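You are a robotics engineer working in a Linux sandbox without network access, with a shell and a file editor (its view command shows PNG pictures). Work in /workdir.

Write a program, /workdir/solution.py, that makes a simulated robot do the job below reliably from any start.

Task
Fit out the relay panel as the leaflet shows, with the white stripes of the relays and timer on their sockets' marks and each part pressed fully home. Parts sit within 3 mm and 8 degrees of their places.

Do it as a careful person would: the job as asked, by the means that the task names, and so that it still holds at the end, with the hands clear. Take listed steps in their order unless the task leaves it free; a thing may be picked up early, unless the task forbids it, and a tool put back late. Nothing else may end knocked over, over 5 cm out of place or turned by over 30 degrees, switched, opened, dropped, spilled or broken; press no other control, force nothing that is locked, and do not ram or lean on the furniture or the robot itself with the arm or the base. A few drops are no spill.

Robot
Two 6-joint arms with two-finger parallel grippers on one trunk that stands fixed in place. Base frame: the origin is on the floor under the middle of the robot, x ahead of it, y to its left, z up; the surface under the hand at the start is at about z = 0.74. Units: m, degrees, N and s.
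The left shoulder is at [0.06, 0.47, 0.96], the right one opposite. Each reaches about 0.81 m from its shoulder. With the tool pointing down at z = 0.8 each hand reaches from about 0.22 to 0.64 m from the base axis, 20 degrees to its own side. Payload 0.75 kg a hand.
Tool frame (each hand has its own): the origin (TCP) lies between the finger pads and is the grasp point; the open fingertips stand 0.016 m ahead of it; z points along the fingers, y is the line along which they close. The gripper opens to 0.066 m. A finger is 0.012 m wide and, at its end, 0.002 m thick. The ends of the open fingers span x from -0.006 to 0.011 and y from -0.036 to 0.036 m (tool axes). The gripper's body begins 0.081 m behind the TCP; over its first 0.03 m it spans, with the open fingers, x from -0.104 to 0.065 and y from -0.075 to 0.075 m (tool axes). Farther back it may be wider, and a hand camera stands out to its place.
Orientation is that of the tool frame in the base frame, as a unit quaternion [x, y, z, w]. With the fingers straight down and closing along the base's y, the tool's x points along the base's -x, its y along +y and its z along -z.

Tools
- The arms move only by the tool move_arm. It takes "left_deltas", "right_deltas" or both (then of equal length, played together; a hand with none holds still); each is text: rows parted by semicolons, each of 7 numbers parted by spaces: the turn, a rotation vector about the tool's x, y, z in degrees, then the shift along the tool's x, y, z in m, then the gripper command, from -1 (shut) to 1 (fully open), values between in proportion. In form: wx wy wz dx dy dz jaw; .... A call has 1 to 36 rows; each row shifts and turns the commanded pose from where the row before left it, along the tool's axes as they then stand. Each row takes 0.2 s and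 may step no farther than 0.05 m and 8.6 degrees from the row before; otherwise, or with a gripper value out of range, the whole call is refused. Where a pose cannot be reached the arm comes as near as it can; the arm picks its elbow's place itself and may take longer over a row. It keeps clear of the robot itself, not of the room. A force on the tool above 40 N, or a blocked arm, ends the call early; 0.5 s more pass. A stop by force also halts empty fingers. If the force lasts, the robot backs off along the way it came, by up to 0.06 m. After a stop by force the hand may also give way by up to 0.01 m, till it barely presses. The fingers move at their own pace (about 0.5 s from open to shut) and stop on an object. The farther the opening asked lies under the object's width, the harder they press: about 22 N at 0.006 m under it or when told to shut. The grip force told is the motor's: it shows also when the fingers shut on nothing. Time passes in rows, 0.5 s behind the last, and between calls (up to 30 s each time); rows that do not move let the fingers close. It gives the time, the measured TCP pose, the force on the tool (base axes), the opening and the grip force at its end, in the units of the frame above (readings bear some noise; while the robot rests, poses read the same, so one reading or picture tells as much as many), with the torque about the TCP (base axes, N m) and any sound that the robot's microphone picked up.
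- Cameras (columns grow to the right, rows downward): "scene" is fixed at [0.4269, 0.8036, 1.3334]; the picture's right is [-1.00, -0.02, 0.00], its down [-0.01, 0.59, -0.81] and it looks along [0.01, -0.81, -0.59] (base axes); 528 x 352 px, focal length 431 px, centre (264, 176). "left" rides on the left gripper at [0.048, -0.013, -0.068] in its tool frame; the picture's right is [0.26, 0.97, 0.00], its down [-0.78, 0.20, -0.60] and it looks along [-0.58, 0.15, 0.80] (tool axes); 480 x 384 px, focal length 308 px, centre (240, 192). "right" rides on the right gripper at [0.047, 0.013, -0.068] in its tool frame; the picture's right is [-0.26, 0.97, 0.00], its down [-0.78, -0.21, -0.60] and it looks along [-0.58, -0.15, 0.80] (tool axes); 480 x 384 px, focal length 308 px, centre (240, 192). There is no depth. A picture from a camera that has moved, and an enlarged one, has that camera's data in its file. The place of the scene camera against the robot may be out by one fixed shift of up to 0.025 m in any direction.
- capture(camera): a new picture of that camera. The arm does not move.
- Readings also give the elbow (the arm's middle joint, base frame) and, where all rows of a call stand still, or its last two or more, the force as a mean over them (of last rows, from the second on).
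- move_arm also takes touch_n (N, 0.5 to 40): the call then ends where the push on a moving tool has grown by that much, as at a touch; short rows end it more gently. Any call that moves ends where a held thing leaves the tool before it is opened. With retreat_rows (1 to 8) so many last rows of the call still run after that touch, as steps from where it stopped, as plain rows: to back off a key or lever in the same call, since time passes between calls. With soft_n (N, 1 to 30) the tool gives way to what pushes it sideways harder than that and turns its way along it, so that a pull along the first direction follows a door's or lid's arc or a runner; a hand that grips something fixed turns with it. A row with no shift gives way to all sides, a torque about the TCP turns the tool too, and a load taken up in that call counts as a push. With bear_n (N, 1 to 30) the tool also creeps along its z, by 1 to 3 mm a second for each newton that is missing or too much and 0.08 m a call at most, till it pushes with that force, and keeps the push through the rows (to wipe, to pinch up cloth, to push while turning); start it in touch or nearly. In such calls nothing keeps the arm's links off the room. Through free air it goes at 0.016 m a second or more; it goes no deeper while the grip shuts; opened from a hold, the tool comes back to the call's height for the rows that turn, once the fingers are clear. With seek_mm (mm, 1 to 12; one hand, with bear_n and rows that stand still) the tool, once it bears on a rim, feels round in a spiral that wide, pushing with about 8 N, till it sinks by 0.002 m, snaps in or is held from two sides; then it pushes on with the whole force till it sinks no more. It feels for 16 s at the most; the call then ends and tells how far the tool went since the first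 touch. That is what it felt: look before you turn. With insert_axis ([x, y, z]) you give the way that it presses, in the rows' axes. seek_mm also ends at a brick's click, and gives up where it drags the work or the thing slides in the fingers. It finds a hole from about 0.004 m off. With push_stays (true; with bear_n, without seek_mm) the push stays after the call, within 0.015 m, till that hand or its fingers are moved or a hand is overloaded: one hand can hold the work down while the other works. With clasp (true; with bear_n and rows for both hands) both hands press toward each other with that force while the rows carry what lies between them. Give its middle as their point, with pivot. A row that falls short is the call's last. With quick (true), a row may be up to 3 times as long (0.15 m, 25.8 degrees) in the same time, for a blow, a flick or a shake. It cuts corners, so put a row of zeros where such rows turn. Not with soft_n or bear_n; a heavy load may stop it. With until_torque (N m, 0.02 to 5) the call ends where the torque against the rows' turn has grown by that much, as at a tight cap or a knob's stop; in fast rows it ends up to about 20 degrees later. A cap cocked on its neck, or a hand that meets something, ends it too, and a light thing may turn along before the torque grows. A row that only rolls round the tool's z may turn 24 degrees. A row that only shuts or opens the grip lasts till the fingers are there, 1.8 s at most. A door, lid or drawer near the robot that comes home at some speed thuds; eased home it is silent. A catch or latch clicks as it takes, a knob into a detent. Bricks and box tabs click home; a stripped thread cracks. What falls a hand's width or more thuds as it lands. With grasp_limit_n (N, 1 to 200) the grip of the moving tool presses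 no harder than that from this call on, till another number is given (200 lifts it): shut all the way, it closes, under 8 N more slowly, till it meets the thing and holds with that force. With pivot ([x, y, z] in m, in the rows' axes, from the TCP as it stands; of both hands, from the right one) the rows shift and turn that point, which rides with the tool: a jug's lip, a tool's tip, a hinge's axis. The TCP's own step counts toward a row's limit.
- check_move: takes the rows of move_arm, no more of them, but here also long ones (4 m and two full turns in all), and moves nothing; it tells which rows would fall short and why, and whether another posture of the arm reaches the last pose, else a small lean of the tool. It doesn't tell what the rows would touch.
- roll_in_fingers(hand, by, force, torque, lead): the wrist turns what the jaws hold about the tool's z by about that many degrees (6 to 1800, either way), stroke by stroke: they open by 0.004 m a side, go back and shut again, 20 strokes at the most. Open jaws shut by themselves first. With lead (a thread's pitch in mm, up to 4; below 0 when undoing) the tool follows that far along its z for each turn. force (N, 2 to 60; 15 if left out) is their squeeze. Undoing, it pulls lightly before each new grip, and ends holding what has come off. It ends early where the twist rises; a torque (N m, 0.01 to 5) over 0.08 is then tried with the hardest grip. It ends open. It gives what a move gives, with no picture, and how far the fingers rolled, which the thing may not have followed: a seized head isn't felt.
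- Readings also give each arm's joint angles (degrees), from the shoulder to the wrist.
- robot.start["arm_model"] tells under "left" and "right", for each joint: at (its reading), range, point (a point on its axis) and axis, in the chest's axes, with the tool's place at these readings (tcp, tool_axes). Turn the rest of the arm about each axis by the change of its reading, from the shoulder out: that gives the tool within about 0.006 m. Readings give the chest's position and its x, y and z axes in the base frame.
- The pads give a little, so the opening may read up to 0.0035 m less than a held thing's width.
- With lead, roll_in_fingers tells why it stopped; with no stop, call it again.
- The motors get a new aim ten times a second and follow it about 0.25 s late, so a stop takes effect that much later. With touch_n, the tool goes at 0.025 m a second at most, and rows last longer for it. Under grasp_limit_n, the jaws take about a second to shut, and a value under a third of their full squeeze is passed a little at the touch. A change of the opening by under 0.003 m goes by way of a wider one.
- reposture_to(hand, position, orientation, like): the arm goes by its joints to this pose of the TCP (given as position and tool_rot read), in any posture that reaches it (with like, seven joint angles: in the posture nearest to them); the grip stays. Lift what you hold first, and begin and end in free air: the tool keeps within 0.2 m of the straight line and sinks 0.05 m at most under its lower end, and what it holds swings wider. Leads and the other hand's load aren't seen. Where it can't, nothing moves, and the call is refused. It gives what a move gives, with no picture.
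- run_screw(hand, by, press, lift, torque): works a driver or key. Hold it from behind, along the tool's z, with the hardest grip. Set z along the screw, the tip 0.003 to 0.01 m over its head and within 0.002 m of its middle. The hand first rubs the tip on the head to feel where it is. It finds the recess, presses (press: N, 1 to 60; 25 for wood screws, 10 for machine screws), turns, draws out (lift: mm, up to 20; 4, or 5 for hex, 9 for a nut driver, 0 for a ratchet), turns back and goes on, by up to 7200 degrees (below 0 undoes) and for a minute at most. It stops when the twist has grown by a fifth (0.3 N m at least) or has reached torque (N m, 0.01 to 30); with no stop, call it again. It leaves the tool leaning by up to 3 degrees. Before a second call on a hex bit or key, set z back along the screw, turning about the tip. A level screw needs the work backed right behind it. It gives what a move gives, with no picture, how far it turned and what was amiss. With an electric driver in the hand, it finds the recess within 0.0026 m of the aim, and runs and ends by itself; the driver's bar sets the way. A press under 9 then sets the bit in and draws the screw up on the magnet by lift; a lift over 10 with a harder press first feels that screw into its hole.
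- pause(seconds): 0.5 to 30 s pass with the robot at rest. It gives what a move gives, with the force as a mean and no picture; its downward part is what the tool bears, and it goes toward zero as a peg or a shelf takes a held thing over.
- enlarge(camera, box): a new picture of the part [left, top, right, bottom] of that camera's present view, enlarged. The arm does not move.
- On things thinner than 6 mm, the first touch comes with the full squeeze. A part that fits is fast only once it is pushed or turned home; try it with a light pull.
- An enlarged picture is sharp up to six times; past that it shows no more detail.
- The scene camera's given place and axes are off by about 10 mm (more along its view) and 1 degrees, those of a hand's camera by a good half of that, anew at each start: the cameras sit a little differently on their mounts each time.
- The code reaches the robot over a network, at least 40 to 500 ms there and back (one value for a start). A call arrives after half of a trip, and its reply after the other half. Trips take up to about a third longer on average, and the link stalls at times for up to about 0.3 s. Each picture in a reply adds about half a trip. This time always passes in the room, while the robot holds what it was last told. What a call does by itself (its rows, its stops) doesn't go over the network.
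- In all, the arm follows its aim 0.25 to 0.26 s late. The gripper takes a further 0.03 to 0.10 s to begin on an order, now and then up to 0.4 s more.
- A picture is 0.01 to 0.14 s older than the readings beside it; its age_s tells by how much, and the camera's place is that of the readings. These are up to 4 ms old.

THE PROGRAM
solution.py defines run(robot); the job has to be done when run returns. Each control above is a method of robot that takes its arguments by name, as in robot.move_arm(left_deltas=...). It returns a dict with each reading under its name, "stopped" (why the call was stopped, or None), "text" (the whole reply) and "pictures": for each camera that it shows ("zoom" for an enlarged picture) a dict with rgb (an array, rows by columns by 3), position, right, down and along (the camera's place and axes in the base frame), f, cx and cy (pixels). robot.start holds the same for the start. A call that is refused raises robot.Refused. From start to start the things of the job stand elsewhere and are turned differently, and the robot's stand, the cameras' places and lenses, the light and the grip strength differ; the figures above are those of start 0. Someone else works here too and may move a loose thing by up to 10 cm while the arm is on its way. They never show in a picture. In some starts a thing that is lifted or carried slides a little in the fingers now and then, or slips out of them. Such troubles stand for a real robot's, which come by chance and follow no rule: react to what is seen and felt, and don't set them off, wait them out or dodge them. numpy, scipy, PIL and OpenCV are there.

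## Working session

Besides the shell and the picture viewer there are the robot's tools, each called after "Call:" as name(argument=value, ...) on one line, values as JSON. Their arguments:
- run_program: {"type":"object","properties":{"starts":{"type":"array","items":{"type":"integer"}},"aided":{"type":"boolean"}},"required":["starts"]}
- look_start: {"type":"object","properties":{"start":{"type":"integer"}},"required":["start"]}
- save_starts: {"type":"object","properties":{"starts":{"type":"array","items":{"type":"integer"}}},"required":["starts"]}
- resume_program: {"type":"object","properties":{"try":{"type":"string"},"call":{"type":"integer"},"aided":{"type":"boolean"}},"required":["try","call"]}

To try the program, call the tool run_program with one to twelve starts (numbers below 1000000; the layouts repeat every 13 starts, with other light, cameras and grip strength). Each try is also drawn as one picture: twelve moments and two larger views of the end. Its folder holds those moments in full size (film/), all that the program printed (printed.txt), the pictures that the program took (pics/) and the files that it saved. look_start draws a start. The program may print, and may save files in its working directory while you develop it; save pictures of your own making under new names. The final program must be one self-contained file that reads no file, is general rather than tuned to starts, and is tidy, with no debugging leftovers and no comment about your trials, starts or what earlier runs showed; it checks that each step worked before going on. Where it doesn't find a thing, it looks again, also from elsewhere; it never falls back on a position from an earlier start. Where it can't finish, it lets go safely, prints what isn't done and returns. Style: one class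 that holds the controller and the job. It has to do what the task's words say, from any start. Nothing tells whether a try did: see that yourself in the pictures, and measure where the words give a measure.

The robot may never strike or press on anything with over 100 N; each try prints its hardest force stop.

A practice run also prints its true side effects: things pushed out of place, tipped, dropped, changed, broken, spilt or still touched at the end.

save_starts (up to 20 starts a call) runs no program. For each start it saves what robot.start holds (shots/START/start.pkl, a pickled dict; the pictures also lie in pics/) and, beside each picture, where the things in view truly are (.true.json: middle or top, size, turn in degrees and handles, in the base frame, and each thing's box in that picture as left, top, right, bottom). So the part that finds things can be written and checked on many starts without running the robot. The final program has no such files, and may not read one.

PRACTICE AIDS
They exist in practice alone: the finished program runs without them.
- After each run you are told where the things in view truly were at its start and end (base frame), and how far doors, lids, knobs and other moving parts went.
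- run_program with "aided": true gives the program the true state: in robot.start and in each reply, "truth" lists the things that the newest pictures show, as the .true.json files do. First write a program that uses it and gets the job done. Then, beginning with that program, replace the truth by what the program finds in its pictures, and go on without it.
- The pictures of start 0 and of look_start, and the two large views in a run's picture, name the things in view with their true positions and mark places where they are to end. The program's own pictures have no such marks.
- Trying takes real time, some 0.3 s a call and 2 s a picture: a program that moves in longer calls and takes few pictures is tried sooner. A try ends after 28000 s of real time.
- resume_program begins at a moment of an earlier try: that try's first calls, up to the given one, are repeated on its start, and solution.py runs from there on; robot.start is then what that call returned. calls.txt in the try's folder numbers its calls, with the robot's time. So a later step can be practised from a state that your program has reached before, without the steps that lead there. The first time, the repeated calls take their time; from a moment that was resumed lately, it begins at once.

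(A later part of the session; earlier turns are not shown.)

```bash
cd /workdir && cat src/e_find.py
```

```text
# ---------------------------------------------------------------- finding the parts

LEVELS = np.array([1, 7, 13, 20, 28, 37, 48, 62, 80, 105, 140, 190, 270]) * MM
COARSE = 2
SIGNS = ("red", "green", "blue", "yellow", "orange", "grey", "black", "thing")
BENCH_EDGE = 0.23


@functools.cache
def ground_plan(step=1):
    return np.moveaxis(np.mgrid[:MAP_SIZE[0]:step, :MAP_SIZE[1]:step], 0, -1) * CELL + MAP_CORNER


def cast_votes(views):
    """For points over the bench: the share of the views that show each colour there, and how many views do."""
    plan = ground_plan(COARSE)
    votes = np.zeros((len(LEVELS), *plan.shape[:2], len(SIGNS) + 1), np.uint16)
    for view in views:
        rgb = cv2.GaussianBlur(view["rgb"], (0, 0), 1.0)
        like = likeness(view, rgb)
        bench = like["mat"] + like["wood"] * (1 - like["yellow"]) * (1 - like["orange"])
        like["thing"] = 1 - bench * ramp(unrest(rgb, 5), 0.24, 0.12)
        layers = np.dstack([like[name] for name in SIGNS] + [view["free"]]) * view["free"][..., None] * 100
        layers = [np.ascontiguousarray(three, np.uint8) for three in np.dsplit(layers, 3)]
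        for level, tally in zip(LEVELS, votes):
            to_bench = np.array([[0, CELL * COARSE, MAP_CORNER[0]], [CELL * COARSE, 0, MAP_CORNER[1]],
                                 [0, 0, TABLE + level], [0, 0, 1]])
            if view["camera"][2, 3] > TABLE + level + 0.02:
                warp = lens(view) @ inverse(view["camera"])[:3] @ to_bench
                tally += np.dstack([cv2.warpPerspective(three, warp, plan.shape[1::-1], flags=cv2.WARP_INVERSE_MAP)
                                    for three in layers])
    seen = votes[..., -1] / np.float32(100)
    return {name: votes[..., k] / (100 * seen + 1e-3) for k, name in enumerate(SIGNS)}, seen


def clutter_of(views, things, known):
    """Map of how high other things than the known ones may stand, where no bare bench was seen.

    The tall things, the leaflets, lean away from the robot, and nothing stands close before the robot.
    """
    shares, seen = cast_votes([without(view, things, 5) for view in views])
    strange = padded(np.where(ground_plan()[..., 0] > BENCH_EDGE, known, 0), 0.04)[::COARSE, ::COARSE] < TABLE + MM
    filled = np.cumprod(np.where(seen < 2, strange & (shares["thing"] + (seen < 1) > 0.75), shares["thing"] > 0.8), 0)
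    heights = np.r_[0, LEVELS[1:], LEVELS[-1]].astype(np.float32)[filled.sum(0)]
    heights[ground_plan(COARSE)[..., 0] < np.where(seen[0] < 3, 0.34, BENCH_EDGE + 0.02)] = 0
    heights = cv2.morphologyEx(heights, cv2.MORPH_CLOSE, np.ones((3, 3)))
    heights = cv2.morphologyEx(heights, cv2.MORPH_OPEN, cv2.getStructuringElement(cv2.MORPH_ELLIPSE, (7, 7)))
    heights *= cv2.dilate(heights, np.ones((7, 7))) > 0.015
    for before, row, x in zip(heights, heights[1:], ground_plan(COARSE)[:, 0, 0]):
        sloping = np.minimum(np.maximum(before, 0.04) + 1.8 * CELL * COARSE, LEVELS[-1])
        row[:] = np.where((x > 0.68) & (before > 0.02), sloping, np.minimum(row, sloping))
    return TABLE + cv2.resize(heights, MAP_SIZE[::-1], interpolation=cv2.INTER_NEAREST)


def sites_of(shares, seen, fixed):
    """For each colour, places where something stands that is neither fixed nor large; the likeliest first."""
    plan, low = ground_plan(COARSE), LEVELS < 0.07
    large = cv2.blur(np.where(seen[0] < 1, 1, shares["thing"][0]), (21, 21)) > 0.8
    large = cv2.dilate(large.astype(np.uint8), np.ones((11, 11))) & (padded(fixed, 0.05)[::COARSE, ::COARSE] <= TABLE)
    above = TABLE + LEVELS[low, None, None] > padded(fixed, 0.006)[::COARSE, ::COARSE] + 0.005
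    weight = above * (large == 0) * (plan[..., 0] > BENCH_EDGE) * seen[low] / (seen[low] + 1) * (seen[low] > 1.5)
    sites = {}
    for name, share in shares.items():
        share = share[low] * shares["thing"][low]
        share = weight * np.array([cv2.GaussianBlur(one, (0, 0), 1.2) - 0.6 * cv2.blur(one, (25, 25)) for one in share])
        most = share.max(0)
        peaks = np.argwhere((most == cv2.dilate(most, np.ones((13, 13)))) & (most > 0.14))
        sites[name] = [np.r_[plan[row, column], TABLE + LEVELS[share[:, row, column].argmax()]]
                       for row, column in sorted(peaks, key=lambda cell: -most[tuple(cell)])[:40]]
    return sites


def attitudes(kind, leaning):
    """The ways in which a part may rest on a level surface, or else lean on something."""
    shape, quarters = kind["shape"], turn("z", np.arange(0, 360 if kind["colour"] == "grey" else 180, 90))
    if shape == "fuse":
        ways = turn("y", np.array([-30, -15, 15, 30, 90] if leaning else [0]))
    elif leaning:
        ways = combined(turn("y", np.array([-120, -105, -90, -75, -60, -42, -20, 20, 42, 60, 75, 90, 105, 120])),
                        turn("z", np.arange(0, 90 if shape == "relay" else 180, 22.5)))
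    else:
        ways = np.concatenate([quarters[::2], turn("y", [180]), combined(turn("y", np.array([-90, 90])), quarters)])
    return combined(turn("z", np.arange(0, 180, 12)), ways, pose(at=-kind["middle"]))


def lowest(kind, frames):
    return apply(frames, kind["fine"]["corners"])[..., 2].min(-1)


def best_views(views, site, count):
    """The views that show a place nearest, most fully and from different sides."""
    around = site + 0.03 * turn("z", np.arange(0, 360, 45))[:, :3, 0]
    eyes = np.array([view["camera"][:3, 3] - site for view in views])
    shown = np.array([lookup(view["free"], pixels(view, around)).mean() for view in views])
    worth = (shown > 0.5) * shown ** 2 * unit(eyes)[:, 2] * np.minimum([v["f"] for v in views] / norm(eyes), 1500)
    chosen = []
    while len(chosen) < count and worth.max() > 100:
        best = worth.argmax()
        chosen.append(views[best])
        worth = worth * (0.6 + 0.4 * ramp(norm(unit(eyes) - unit(eyes[best])), 0, 0.5))
        worth[best] = 0
    return chosen


def stripe_evidence(frame, views):
    """For each quarter turn of a relay, how much the views speak for its white mark and stripe being there."""
    spots = np.array([(-12.5, 0, 51)] + [(-16.8, 0, z) for z in (2.5, 12, 22, 32, 42)]) * MM
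    normals = np.array([(0, 0, 4.0)] + [(-1, 0, 0)] * 5)
    spots = (spots[:, None] + np.array([-9, -6.5, -1.2, 1.2, 6.5, 9])[:, None] * [0, MM, 0]).reshape(-1, 3)
    frames, evidence = frame @ turn("z", np.arange(0, 360, 90)), np.zeros(4)
    for view in views:
        at = pixels(view, apply(frames, spots)).reshape(4, -1, 3, 2, 2)
        left, middle, right = np.moveaxis(lookup(view["rgb"], at).min(-1).mean(-1), -1, 0)
        eyes = apply(inverse(frames), view["camera"][None, :3, 3])
        sharpness = (unit(eyes) * unit(normals)).sum(-1) * view["f"] / norm(eyes)
        weight = ramp(sharpness, 150, 900) * ramp((unit(eyes) * unit(normals)).sum(-1), 0.2, 0.45) * norm(normals)
        contrast = (middle - np.maximum(left, right)) / (middle + 30)
        evidence += (weight * lookup(view["free"], at).min((-1, -2)) * (contrast.clip(0, 0.25) - 0.07)).sum(1)
    return evidence


def grade(kind, frame, views):
    """How well the views show the part at this pose: colours and edges, each from 0 to about 1."""
    model, marks = kind["fine"], []
    for view in views:
        index, weight, like = surface_seen(model, frame, view)
        width = max(0.6 * MM * view["f"] / norm(view["camera"][:3, 3] - frame[:3, 3]), 0.6)
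        edges = find_edges(kind["rough"], frame, view, 2.5 * width)
        if edges and weight.mean() > 0.4:
            groups = [weight * (model["colours"][index] == name) for name in like]
            shares = [group @ like[name] / (group.sum() + 1e-9) for name, group in zip(like, groups)]
            colour = np.exp(np.average(np.log(np.add(shares, 0.1)), weights=np.sum(groups, 1) ** 0.7))
            marks.append((colour, misfit(kind["rough"], frame, view, edges, width)[1].mean()))
    return np.mean(marks, 0) if marks else np.zeros(2)


def examine(kind, site, views, fixed, leaning, reach=0.022):
    """The best fit of a part of this kind near a site."""
    views = best_views(views, site, 5)
    if not views:
        return {"grade": 0, "outline": 0}
    ways = attitudes(kind, leaning)
    low, high = np.percentile(fixed[norm(ground_plan() - site[:2]) < 0.03], [0, 55 if leaning else 80])
    floors = np.linspace(low, high, min(int((high - low) / 0.006 + 1.5), 2 if leaning else 4))
    frames = combined(shift(*site[:2], floors), shift(z=-lowest(kind, ways)) @ ways)
    scores, frames = search(kind["rough"], frames, views[:4], np.r_[site[:2], floors[0] + 0.02], reach, 0.0018)
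    fits, starts = [], []
    for frame in frames[np.argsort(-scores)[:40]]:
        middle = apply(frame, kind["middle"][None])[0]
        if len(fits) < 3 and all(norm(middle - at) + 0.02 * norm(frame[:3, 2] - axis) > 0.006 for at, axis in starts):
            starts.append((middle, frame[:3, 2]))
            fits.append(fit_part({"kind": kind, "pose": frame}, views, fixed))
    return max(fits, key=lambda fit: fit["grade"])


def rested(kind, frame, fixed):
    """The pose put right where the part can only be flat on the bench, and how firmly a fit should keep to it."""
    model = kind["fine"]
    ups = unit(frame[2:3, :3] * [0, 1, 1]) if kind["shape"] == "fuse" else np.vstack([np.eye(3), -np.eye(3)])
    up = frame[:3, :3] @ ups[np.argmax(ups @ frame[2, :3])]
    middle = apply(frame, kind["middle"][None])[0]
    under = lookup(fixed, cells(middle + 1.1 * (apply(frame, model["points"]) - middle)))
    if up[2] < 0.9 or under.max() > TABLE + MM:
        return frame, stiffness(3, 3)
    flat = pose(spin(unit(np.cross(up, UP)) * np.arccos(min(up[2], 1))), middle) @ pose(at=-middle) @ frame
    axes = carried(pose(flat[:3, :3]))
    return shift(z=TABLE - lowest(kind, flat)) @ flat, axes.T @ stiffness((3, 3, 0.4), (0.3, 0.3, 5)) @ axes


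def fit_part(part, views, fixed):
    """The part as the views show it near its pose, with a grade from 0 to about 1."""
    kind = part["kind"]
    frame = refine(kind["rough"], part["pose"], views, (2.5, 1.5, 0.8), stiffness(3, 5))[0]
    frame, prior = rested(kind, frame, fixed)
    frame = refine(kind["rough"], frame, views, (1.5, 0.8), prior)[0]
    views = [centred(view, kind, frame) for view in views]
    part = with_stripe({**part, "pose": refine(kind["rough"], frame, views, (1.2, 0.6), prior)[0]}, views)
    frame = refine(kind["fine"], part["pose"], views, (0.6, 0.3), rested(kind, part["pose"], fixed)[1])[0]
    colour, edges = grade(kind, frame, views)
    body = kind["rough"]["points"][kind["rough"]["points"][:, 2] > -MM]
    gap = np.sort(headroom(fixed, frame @ pose(at=body), np.zeros((1, 3))))
    sunk, afloat = -gap[len(gap) // 8], headroom(fixed, frame, kind["fine"]["points"])
    likely = ramp(sunk, 0.012, 0.004) * ramp(afloat, 0.014, 0.005)
    return {**part, "pose": frame, "grade": 2 * colour * (edges - 0.2) * likely, "outline": edges * likely}


def overlap(a, b):
    """Whether two parts would take up the same room."""
    def inside(one, other):
        points = apply(inverse(other["pose"]) @ one["pose"], one["kind"]["rough"]["spots"])
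        return np.any([(points @ normals.T < levels + 2 * MM).all(1)
                       for normals, levels, *_ in other["kind"]["rough"]["hulls"]], 0).mean()

    return max(inside(a, b), inside(b, a)) > 0.25


def centred(view, kind, frame):
    """The view with its camera shifted by the few millimetres that make it agree best with a part's pose."""
    found = search(kind["rough"], frame[None], [view], apply(frame, kind["middle"][None])[0], 0.004, MM, 1)[1][0]
    return {**view, "camera": frame @ inverse(found) @ view["camera"]}


def with_stripe(part, views):
    """The part, turned if it is a relay so that its stripe is where these views and earlier ones speak for."""
    if part["kind"]["shape"] != "relay":
        return part
    evidence = 0.6 * part.get("stripe", 0) + stripe_evidence(part["pose"], views)
    return {**part, "pose": part["pose"] @ turn("z", 90 * evidence.argmax()),
            "stripe": np.roll(evidence, -evidence.argmax())}


def guesses(kinds, sites, views, fixed, known, leaning, own, any_colour):
    """Fits of these kinds at so many unexplained sites of their own colour and of any colour; the best first."""
    fits = []
    for kind in kinds:
        first, second = ([site for site in sites[name] if all(
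            norm((site - middle_of(part))[:2]) > 0.02 for part in known)] for name in (kind["colour"], "thing"))
        fits += [examine(kind, site, views, fixed, leaning) for site in first[:own] + second[:any_colour]]
    return sorted((fit for fit in fits if fit["grade"] > 0.25), key=lambda fit: -fit["grade"])


def spotted(part, view):
    """The part's pose, shifted across the line of sight to where this view shows it, and how well it does."""
    kind, axes = part["kind"], carried(pose((inverse(view["camera"]) @ part["pose"])[:3, :3]))
    prior = axes.T @ stiffness((3, 3, 0.05), (0.03, 0.03, 0.3)) @ axes
    frame = refine(kind["rough"], part["pose"], [view], (3, 2, 1.2, 0.6), prior)[0]
    return frame, refine(kind["rough"], frame, [view], (0.8, 0.6), stiffness(0.3, 0.5))[2]


def off_seat(part, seated):
    """How far a part is from a seat: sideways, upward and in degrees."""
    miss, shape = middle_of(part) - middle_of(seated), part["kind"]["shape"]
    along, _, upright = (part["pose"][:3, :3] * seated["pose"][:3, :3]).sum(0)
    level = min(along if shape == "relay" else abs(along), 1 if shape == "fuse" else upright, 1)
    return norm(miss[:2]), miss[2], np.degrees(np.arccos(max(level, -1)))


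def entered(part, seated):
    """Whether a part stands in this seat so that pressing will take it home."""
    aside, height, degrees = off_seat(part, seated)
    return part["kind"] is seated["kind"] and aside < 0.005 and degrees < 14 and height < 0.0095


def is_home(part, seated):
    """Whether a part that has entered its seat is right down in it, by sight and by its snap or by pressing."""
    _, height, degrees = off_seat(part, seated)
    if part.get("presses"):
        return degrees < 7 and height < (0.002 if part.get("snapped") else 0.0014)
    return degrees < 7 and height < 0.001 and part.get("snapped")


def fit_in_seat(seated, views):
    """The part as the views show it if it stands straight in this seat, with only its height in doubt."""
    kind, prior = seated["kind"], stiffness((0.1, 0.1, 3), 0.3)
    fits = [refine(kind["fine"], shift(z=lift * MM) @ seated["pose"], views, (0.8, 0.5, 0.3), prior) for lift in (0, 2, 5)]
    part = with_stripe({"kind": kind, "pose": max(fits, key=lambda fit: fit[2])[0]}, views)
    colour, edges = grade(kind, part["pose"], views)
    return {**part, "grade": 2 * colour * (edges - 0.2), "outline": edges}


def kind_by_colour(part, views, parts):
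    """The kind, of the part's shape, whose colour the views show; parts that stand in front of it are left out."""
    kind, site = part["kind"], middle_of(part)
    shares = {other["colour"]: 0 for other, _ in steps_of_job() if other["shape"] == kind["shape"]}
    model, total = kind_of(kind["shape"], "blue")["fine"], 0
    for view in views:
        index, weight, like = surface_seen(model, part["pose"], unblocked(view, site, parts))
        weight = weight * (model["colours"][index] == "blue")
        shares, total = {name: share + weight @ like[name] for name, share in shares.items()}, total + weight.sum()
    shares[kind["colour"]] = 2 * shares[kind["colour"]] + 0.04 * total + 0.1
    return kind_of(kind["shape"], max(shares, key=shares.get))


def surface_seen(model, frame, view):
    """The model's spots that face the camera, how much of each the view shows, and what colours they look like."""
    eye = (inverse(frame) @ view["camera"])[:3, 3]
    facing = (unit(eye - model["spots"]) * model["spot_normals"]).sum(1)
    index = np.flatnonzero(facing > 0.1)
    index = index[~hidden(model, eye, model["spots"][index])]
    at = pixels(view, apply(frame, model["spots"][index]))
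    return index, facing[index] * lookup(view["free"], at) / facing[index].mean(), likeness(view, lookup(view["rgb"], at))


def best_fit(guess, kinds, views, fixed, known):
    """The part that best explains close views of a guessed one: that one, or else one of these kinds near it."""
    site, first = middle_of(guess), fit_part(guess, views, fixed)
    best = {**first, "grade": first["grade"] + 0.04}
    for leaning in (False, True):
        doubtful = best["grade"] < 0.8 or best["outline"] < 0.77
        for kind in kinds:
            if doubtful or (kind is guess["kind"] and not leaning):
                fit = examine(kind, site, views, fixed, leaning, 0.025)
                if fit["grade"] > best["grade"] and not any(overlap(fit, part) for part in known):
                    best = fit
    for _ in range(2):
        kind = kind_by_colour(best, views, known)
        if kind is not best["kind"]:
            fits = [fit_part({**best, "kind": kind}, views, fixed)]
            fits += [examine(kind, middle_of(best), views, fixed, leaning) for leaning in (False, True)]
            best = max(fits, key=lambda fit: fit["grade"])
            if any(overlap(best, part) for part in known):
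                return {**best, "grade": 0}
    return best


def unblocked(view, site, parts):
    """The view without those of the parts that may hide the site from it."""
    eye = view["camera"][:3, 3]
    return without(view, bodies([part for part in parts if norm(middle_of(part) - eye) < norm(site - eye)]), 1)


def in_doubt(part, views):
    """Whether the part is a relay of which the views leave the top's colour or the stripe's side in doubt."""
    if "stripe" not in part:
        return False
    facing = max(unit(view["camera"][:3, 3] - middle_of(part)) @ part["pose"][:3, 2] for view in views)
    return facing < 0.5 or part["stripe"][0] - part["stripe"][1:].max() < 0.5


def mottling(part, views):
    """The share of a part's plain faces on which the views show edges that the part doesn't have."""
    model, shares = part["kind"]["fine"], []
    for view in views:
        scale, free = MM * view["f"] / norm(view["camera"][:3, 3] - middle_of(part)), view["free"].copy()
        own = model["points"][visible_edges(model, (inverse(part["pose"]) @ view["camera"])[:3, 3])]
        for at in np.rint(pixels(view, apply(part["pose"], own))).astype(int).tolist():
            cv2.circle(free, at, round(1.8 * scale), 0, -1)
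        index, weight, _ = surface_seen(model, part["pose"], {**view, "free": free})
        weight = weight * (model["colours"][index] == part["kind"]["colour"])
        busy = unrest(cv2.GaussianBlur(view["rgb"], (0, 0), 1.0), 2 * int(0.7 * scale) + 1)
        busy = lookup(busy, pixels(view, apply(part["pose"], model["spots"][index])))
        shares.append(weight @ ramp(busy, 0.15, 0.3) / (weight.sum() + 1))
    return np.mean(shares)


def convincing(part, views):
    """Whether a fit to close views is good enough to act on. A plug, which a socket may mimic, has to look plain."""
    plain = min(0.64 + 0.4 * mottling(part, views), 0.76) if part["kind"]["shape"] == "plug" else 0
    return part["grade"] >= 0.4 and part["outline"] >= max(0.66, 0.85 - part["grade"] / 4, plain)


def fit_in_hand(part, tool, views):
    """The share of a held part's edges that the views show, and its pose. It may have slid and turned on the pads."""
    kind, axes = part["kind"], carried(pose(at=-PAD) @ part["in_hand"])
    prior, fits = axes.T @ stiffness((3, 1, 3), (2, 8, 3)) @ axes, []
    little, far = np.array([0, -6, 6]) * MM, np.array([12, 18, 24, 30]) * MM
    outward = np.concatenate([shift(z=far), pose(at=np.outer(-far, finger_plane(tool) @ tool[:3, :3]))])
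    for slides, pitches, enough in ((np.eye(4)[None], [0, -12, 12], 0.6),
                                    (combined(shift(little), shift(z=little)), [0, -15, 15, -30, 30, -50, 50], 0.52),
                                    (outward, [0, -15, 15, -30, 30], 0)):
        for start in combined(tool @ pose(at=PAD), turn("y", pitches), slides, pose(at=-PAD) @ part["in_hand"]):
            frame = refine(kind["rough"], start, views, (2.5, 1.5, 0.8), prior)[0]
            frame, _, support = refine(kind["fine"], frame, views, (0.6, 0.3), prior)
            fits.append((support - 2 * norm(offset(part["pose"], frame)[:3]), frame))
        if max(support for support, _ in fits) > enough:
            break
    return max(fits, key=lambda fit: fit[0])
```

```bash
cd /workdir && cat src/a_geom.py src/b_models.py
```

```text
"""Fits out the relay panel: fuses, fuse covers, link plugs, then relays and timer.

Things are found by fitting simple solid models to the hand cameras' pictures.
The panel itself serves as the target on which the arms are calibrated.
Lengths are in metres, but the models are written in millimetres.
"""
import contextlib
import functools

import cv2
import numpy as np
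from scipy import ndimage
from scipy.spatial.transform import Rotation

MM = 0.001
TABLE = 0.74
UP = np.array([0.0, 0.0, 1.0])


# ---------------------------------------------------------------- poses

def pose(rot=np.eye(3), at=(0, 0, 0)):
    """4 x 4 pose; takes stacks of rotations and places as well."""
    rot, at = np.asarray(rot, float), np.asarray(at, float)
    out = np.zeros(np.broadcast_shapes(rot.shape[:-2], at.shape[:-1]) + (4, 4))
    out[..., :3, :3], out[..., :3, 3], out[..., 3, 3] = rot, at, 1
    return out


def shift(x=0.0, y=0.0, z=0.0):
    return pose(at=np.stack(np.broadcast_arrays(x, y, z), -1))


def spin(vector):
    vector = np.asarray(vector, float)
    return Rotation.from_rotvec(vector.reshape(-1, 3)).as_matrix().reshape(vector.shape + (3,))


def turn(axis, degrees):
    angle = np.radians(degrees)
    a, b = {"x": (1, 2), "y": (2, 0), "z": (0, 1)}[axis]
    out = np.tile(np.eye(4), np.shape(angle) + (1, 1))
    out[..., a, a] = out[..., b, b] = np.cos(angle)
    out[..., b, a], out[..., a, b] = np.sin(angle), -np.sin(angle)
    return out


def rotvec(rot):
    return Rotation.from_matrix(rot[..., :3, :3]).as_rotvec()


def inverse(frame):
    rot = np.swapaxes(frame[..., :3, :3], -1, -2)
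    return pose(rot, -(rot @ frame[..., :3, 3:])[..., 0])


def apply(frame, points):
    return points @ np.swapaxes(frame[..., :3, :3], -1, -2) + frame[..., None, :3, 3]


def combined(*stacks):
    """Every product of one pose from each stack."""
    return functools.reduce(lambda a, b: (a.reshape(-1, 1, 4, 4) @ b).reshape(-1, 4, 4), stacks)


def nudge(step):
    """The small motion given by a shift and a rotation vector."""
    return pose(spin(step[..., 3:]), step[..., :3])


def offset(a, b):
    """The step that nudges pose a into pose b, in a's axes."""
    between = inverse(a) @ b
    return np.concatenate([between[..., :3, 3], rotvec(between)], -1)


def carried(frame):
    """Matrix that rewrites a nudge in the frame's axes as one in its parent's."""
    rot = frame[:3, :3]
    return np.block([[rot, np.cross(frame[:3, 3], rot.T).T], [np.zeros((3, 3)), rot]])


def norm(vectors):
    return np.sqrt(np.einsum("...i,...i->...", vectors, vectors))


def unit(vectors):
    return vectors / np.maximum(norm(vectors), 1e-12)[..., None]


def stiffness(mm, degrees):
    """Information matrix of a pose known to so many millimetres and degrees."""
    return np.diag(np.r_[np.broadcast_to(mm, 3) * MM, np.radians(np.broadcast_to(degrees, 3))] ** -2.0)


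# ---------------------------------------------------------------- solid models

def prism(outline, z0, z1, colour, frame=np.eye(4)):
    """Convex solid: the rings of corners at its two ends, and its colour."""
    rings = [np.c_[outline, np.full(len(outline), z)] * MM for z in (z0, z1)]
    return apply(frame, np.array(rings)), colour


def block(x, y, long, wide, z0, z1, colour, radius=0.0):
    steps = (0, 45, 90) if radius else (0,)
    outline = [(x + sx * (long / 2 - radius) + radius * np.cos(np.radians(90 * k + a)),
                y + sy * (wide / 2 - radius) + radius * np.sin(np.radians(90 * k + a)))
               for k, (sx, sy) in enumerate(((1, 1), (-1, 1), (-1, -1), (1, -1))) for a in steps]
    return prism(outline, z0, z1, colour)


def rod(x, y, radius, z0, z1, colour, frame=np.eye(4), sides=16):
    angles = np.arange(sides) * 2 * np.pi / sides
    return prism(np.c_[x + radius * np.cos(angles), y + radius * np.sin(angles)], z0, z1, colour, frame)


def facets(rings):
    """Normals of a solid's sides and two ends, and a point on each."""
    low, high = rings
    sides = unit(np.cross(np.roll(low, -1, 0) - high, np.roll(high, -1, 0) - low))
    ends = [unit(np.cross(ring, np.roll(ring, -1, 0)).sum(0)) for ring in (low[::-1], high)]
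    return np.vstack([sides, ends]), np.vstack([low, low[:1], high[:1]])


def edges_of(rings):
    """Both ends of each edge and the normals of the two faces that meet in it.

    A solid thinner than 0.3 mm is a print on a surface: it has its outline only.
    """
    low, high = rings
    normals = facets(rings)[0]
    sides, bottom, top = normals[:-2], normals[[-2] * len(low)], normals[[-1] * len(low)]
    if norm(high[0] - low[0]) < 0.3 * MM:
        return np.stack([high, np.roll(high, -1, 0), top, top], 1)
    return np.concatenate([np.stack([high, np.roll(high, -1, 0), top, sides], 1),
                           np.stack([low, np.roll(low, -1, 0), bottom, sides], 1),
                           np.stack([low, high, sides, np.roll(sides, 1, 0)], 1)])


def make_model(solids, spacing):
    """Samples the edges and faces of the solids about every `spacing` mm."""
    spacing *= MM
    random = np.random.default_rng(0)
    edges = np.concatenate([edges_of(rings) for rings, _ in solids])
    lengths = norm(edges[:, 1] - edges[:, 0])
    ends = np.cumsum(lengths)
    along = np.arange(spacing / 2, ends[-1], spacing)
    index = np.searchsorted(ends, along)
    share = (ends[index] - along) / lengths[index]
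    a, b, first, second = edges[index].transpose(1, 0, 2)
    bend = (first * second).sum(1)
    spots, spot_normals, colours, hulls = [], [], [], []
    for rings, colour in solids:
        low, high = rings
        normals, anchors = facets(rings)
        if norm(high[0] - low[0]) >= 0.3 * MM or len(low) == 4:
            middle = rings.mean((0, 1))
            hulls.append((normals, (normals * anchors).sum(1), middle, norm(rings - middle).max()))
        faces = [np.array([low[k - 1], low[k], high[k], high[k - 1]]) for k in np.roll(range(len(low)), -1)]
        for face, normal in zip(faces + [low, high], normals):
            for p, q in zip(face[1:-1] - face[0], face[2:] - face[0]):
                count = int(norm(np.cross(p, q)) / 2 / (2 * spacing) ** 2 + random.random())
                mix = (random.random(2) + np.arange(count)[:, None] * [0.7549, 0.5698]) % 1
                mix = np.where(mix.sum(1, keepdims=True) > 1, 1 - mix, mix)
                spots += list(face[0] + mix @ [p, q])
                spot_normals += [normal] * count
                colours += [colour] * count
    spots, spot_normals, colours = np.array(spots), np.array(spot_normals), np.array(colours)
    bare = np.all([((spots + spot_normals * 1e-4) @ hull[0].T > hull[1]).any(1) for hull in hulls], 0)
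    corners = np.concatenate([rings.reshape(-1, 3) for rings, _ in solids])
    return {"points": b + (a - b) * share[:, None], "tangents": unit(b - a), "normals": np.array([first, second]),
            "crease": (bend < 0.5) | (bend > 0.9999), "hulls": hulls, "corners": corners,
            "index": index, "share": share,
            "spots": spots[bare], "spot_normals": spot_normals[bare], "colours": colours[bare]}


def hidden(model, eye, points, skin=-0.05 * MM):
    """Which of the points the model hides from the eye; all in the model's frame."""
    out = np.zeros(len(points), bool)
    rays = eye - points
    towards = unit(rays)
    for normals, levels, middle, radius in model["hulls"]:
        distance = max(norm(eye - middle), radius)
        near = np.flatnonzero(towards @ (eye - middle) >= np.sqrt(distance ** 2 - radius ** 2))
        rate = normals @ rays[near].T
        when = ((levels + skin)[:, None] - normals @ points[near].T) / np.where(np.abs(rate) < 1e-9, 1e-9, rate)
        out[near] |= np.where(rate > -1e-9, when, 1).min(0) > np.where(rate <= -1e-9, when, 0).max(0)
    return out


def outlined(model, eye):
    """Which edge points would show from the eye if nothing stood in front of them."""
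    first, second = ((normal * (eye - model["points"])).sum(-1) > 0 for normal in model["normals"])
    return (first ^ second) | (first & second & model["crease"])


def visible_edges(model, eye):
    index = np.flatnonzero(outlined(model, eye))
    return index[~hidden(model, eye, model["points"][index])]


# ---------------------------------------------------------------- the things of the job
# The panel's x points away from the robot. A part's frame is that of its seat on the panel.

ALONG_X = turn("y", 90)
FUSE_SEATS = [(-42, 102), (-42, 62), (-42, 22)]
PLUG_SEATS = {"red": (-18, -36), "yellow": (-18, -96), "blue": (-62, -36), "black": (-62, -96)}
RELAY_SEATS = [(50, 93), (50, 31), (50, -31), (50, -93)]
RELAY_RESTS = [(x, y) for x in (-61, 5) for y in (202, 268)]
PLUG_RESTS = [(80, y) for y in (174, 218, 262, 306)]
HOLDER_TOP = 17
ENTRY = {"fuse": 12.6 * MM, "cover": 19 * MM, "plug": 14.5 * MM, "relay": 12.5 * MM}


def panel_solids():
    solids = [block(0, 0, 176, 262, 0, 6.8, "white", 3)]
    solids += [rod(81 * a, 124 * b, 3.4, 6.8, 8, "steel") for a in (-1, 1) for b in (-1, 1)]
    for x, y in RELAY_SEATS:
        solids += [block(x, y, 58, 46.2, 7, 15, "black"), block(x, y, 34.6, 33, 15, 24.2, "black", 1.5),
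                   block(x - 14.7, y, 5.9, 7.7, 24.2, 24.4, "white"), rod(x, y, 4.1, 24.2, 24.3, "black")]
        for side in (-1, 1):
            solids += [block(x + side * 23.1, y + end, 11.7, 1.6, 15, 18.5, "black") for end in (-22.4, 22.4)]
            solids += [rod(x + side * 23.2, y + 11.13 * (k - 1.5), 2.9, 17.1, 17.2, "steel") for k in range(4)]
    for x, y in FUSE_SEATS:
        solids.append(block(x, y, 71.6, 35.7, 7, 17, "black"))
        for side in (-1, 1):
            solids += [block(x + side * 21, y, 8.9, 13.9, 17, 21.7, "brass"),
                       block(x + side * 27.9, y, 1.9, 11.8, 17, 33.8, "black")]
            solids += [block(x + side * 21, y + jaw, 8.9, 3.1, 17, 34.2, "brass") for jaw in (-9.3, 9.3)]
    for colour, (x, y) in PLUG_SEATS.items():
        solids.append(block(x, y, 19.8, 39.8, 7, 24.6, colour, 2))
        for pin in (-9.5, 9.5):
            solids += [rod(x, y + pin, 3.3, 24.9, 25, "brass"), rod(x, y + pin, 1.95, 25, 25.1, "black")]
    return solids


def holder_solids():
    """The wooden holders that are screwed down beside the panel."""
    solids = [block(-28, 235, 124, 124, 0, HOLDER_TOP, "wood"), block(80, 240, 44, 164, 0, HOLDER_TOP, "wood"),
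              block(-60, -240, 44, 128, 0, 6.3, "wood")]
    solids += [rod(x, y, 11.8, HOLDER_TOP, HOLDER_TOP + 0.1, "clear") for x, y in RELAY_RESTS]
    solids += [block(x, y, 25.6, 5.6, HOLDER_TOP, HOLDER_TOP + 0.1, "black") for x, y in PLUG_RESTS]
    return solids + [block(-60 + x, -240 + y + side, 6.4, 2, 6.3, 12, "wood")
                     for x in (-18, 18) for y in (-46, 0, 46) for side in (-9, 9)]


def fuse_solids(colour):
    return [rod(0, 0, 6.85, -15.6, 15.6, colour, ALONG_X), rod(0, 0, 7.18, 15.6, 25.35, "steel", ALONG_X),
            rod(0, 0, 7.18, -25.35, -15.6, "steel", ALONG_X)]


def cover_solids(colour):
    return [block(0, 0, 64, 27.9, 0, 23.3, colour), block(0, 0, 30, 12, 23.3, 35.3, colour, 2.5),
            block(0, 0, 30, 12, 35.3, 35.4, "white", 2.5)]


def plug_solids(colour):
    return [block(0, 0, 13, 31, 0, 22.1, colour, 2.5),
            block(0, 0, 1.6, 19, 22.1, 22.2, "black" if colour == "yellow" else "white"),
            rod(0, -9.5, 1.9, -15.3, 0, "steel", sides=8), rod(0, 9.5, 1.9, -15.3, 0, "steel", sides=8)]


def relay_solids(colour):
    """A relay, or with a grey case the timer. The pins come last."""
    stripe = np.array([(0.3, -3.55), (50.8, -3.55), (50.8, 3.55), (0.3, 3.55)])
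    solids = [block(0, 0, 32.8, 32.8, 0, 5.1, "black", 2),
              block(0, 0, 32.7, 32.7, 5.1, 49.2, "clear" if colour == "blue" else colour, 1.5),
              block(0, 0, 32.8, 32.8, 49.2, 50.8, colour, 1.5), block(-12.2, 0, 9.3, 7.1, 50.8, 51, "white"),
              prism(stripe, 16.6, 16.8, "steel", turn("y", -90)), rod(0, 0, 3.85, -12.8, 0, "black", sides=8)]
    if colour == "grey":
        solids.append(rod(3.8, 0, 9.2, 50.8, 55, "black"))
    return solids + [rod(8.6 * np.cos(angle), 8.6 * np.sin(angle), 1.35, -10.8, 0, "steel", sides=6)
                     for angle in np.radians(np.arange(22.5, 360, 45))]


def finger_solids(opening):
    """The tapering ends of the two fingers and then their shafts, in the tool's frame."""
    def ring(x0, x1, y0, y1, z):
        return [(x0, y0, z), (x1, y0, z), (x1, y1, z), (x0, y1, z)]

    rings = np.array([ring(-29, 28, 4.3, 29, -50), ring(-17.8, 16.7, 4.3, 21.2, -28), ring(-2, 8, 0, 1.75, 16)])
    rings = rings * MM + [0, opening / 2, 0]
    return [(piece, "black") for pair in (rings[1:], rings[:2]) for piece in (pair, pair[:, ::-1] * [1, -1, 1])]


STATION = panel_solids() + holder_solids()
SHAPES = {"fuse": fuse_solids, "cover": cover_solids, "plug": plug_solids, "relay": relay_solids}


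@functools.cache
def rough_panel():
    model = make_model(panel_solids(), 9)
    open_above = ~hidden(model, 9 * UP, model["spots"] + model["spot_normals"] * 1e-4)
    return {**model, **{name: model[name][open_above] for name in ("spots", "spot_normals", "colours")}}


@functools.cache
def kind_of(shape, colour):
    """What is known of one kind of part."""
    solids = SHAPES[shape](colour)
    fine = make_model(solids, 1.2)
    return {"shape": shape, "colour": colour, "solids": solids, "fine": fine,
            "rough": make_model(solids[:-8] if shape == "relay" else solids, 3),
            "middle": (fine["corners"].min(0) + fine["corners"].max(0)) / 2}


def name_of(kind):
    name = f"{kind['colour']} {kind['shape']}"
    return {"grey cover": "fuse cover", "grey relay": "timer"}.get(name, name)


def steps_of_job():
    """The kinds of part and their seats on the panel, in the leaflet's order."""
    steps = [("fuse", colour, at, 29) for colour, at in zip(("green", "green", "red"), FUSE_SEATS)]
    steps += [("cover", "grey", at, 17) for at in FUSE_SEATS]
    steps += [("plug", colour, at, 26.3) for colour, at in PLUG_SEATS.items()]
    steps += [("relay", colour, at, 25.3) for colour, at in zip(("blue", "orange", "blue", "grey"), RELAY_SEATS)]
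    return [(kind_of(shape, colour), shift(x * MM, y * MM, z * MM)) for shape, colour, (x, y), z in steps]


def middle_of(part):
    return apply(part["pose"], part["kind"]["middle"][None])[0]


def bodies(parts):
    return [(part["kind"]["solids"], part["pose"]) for part in parts]


def others(parts, *left_out):
    return [part for part in parts if not any(part is other for other in left_out)]


def lacking(parts):
    """The kinds of which the job needs more than these parts."""
    needed = [kind for kind, _ in steps_of_job()]
    return [kind for kind in {id(kind): kind for kind in needed}.values()
            if sum(part["kind"] is kind for part in parts) < sum(other is kind for other in needed)]
```

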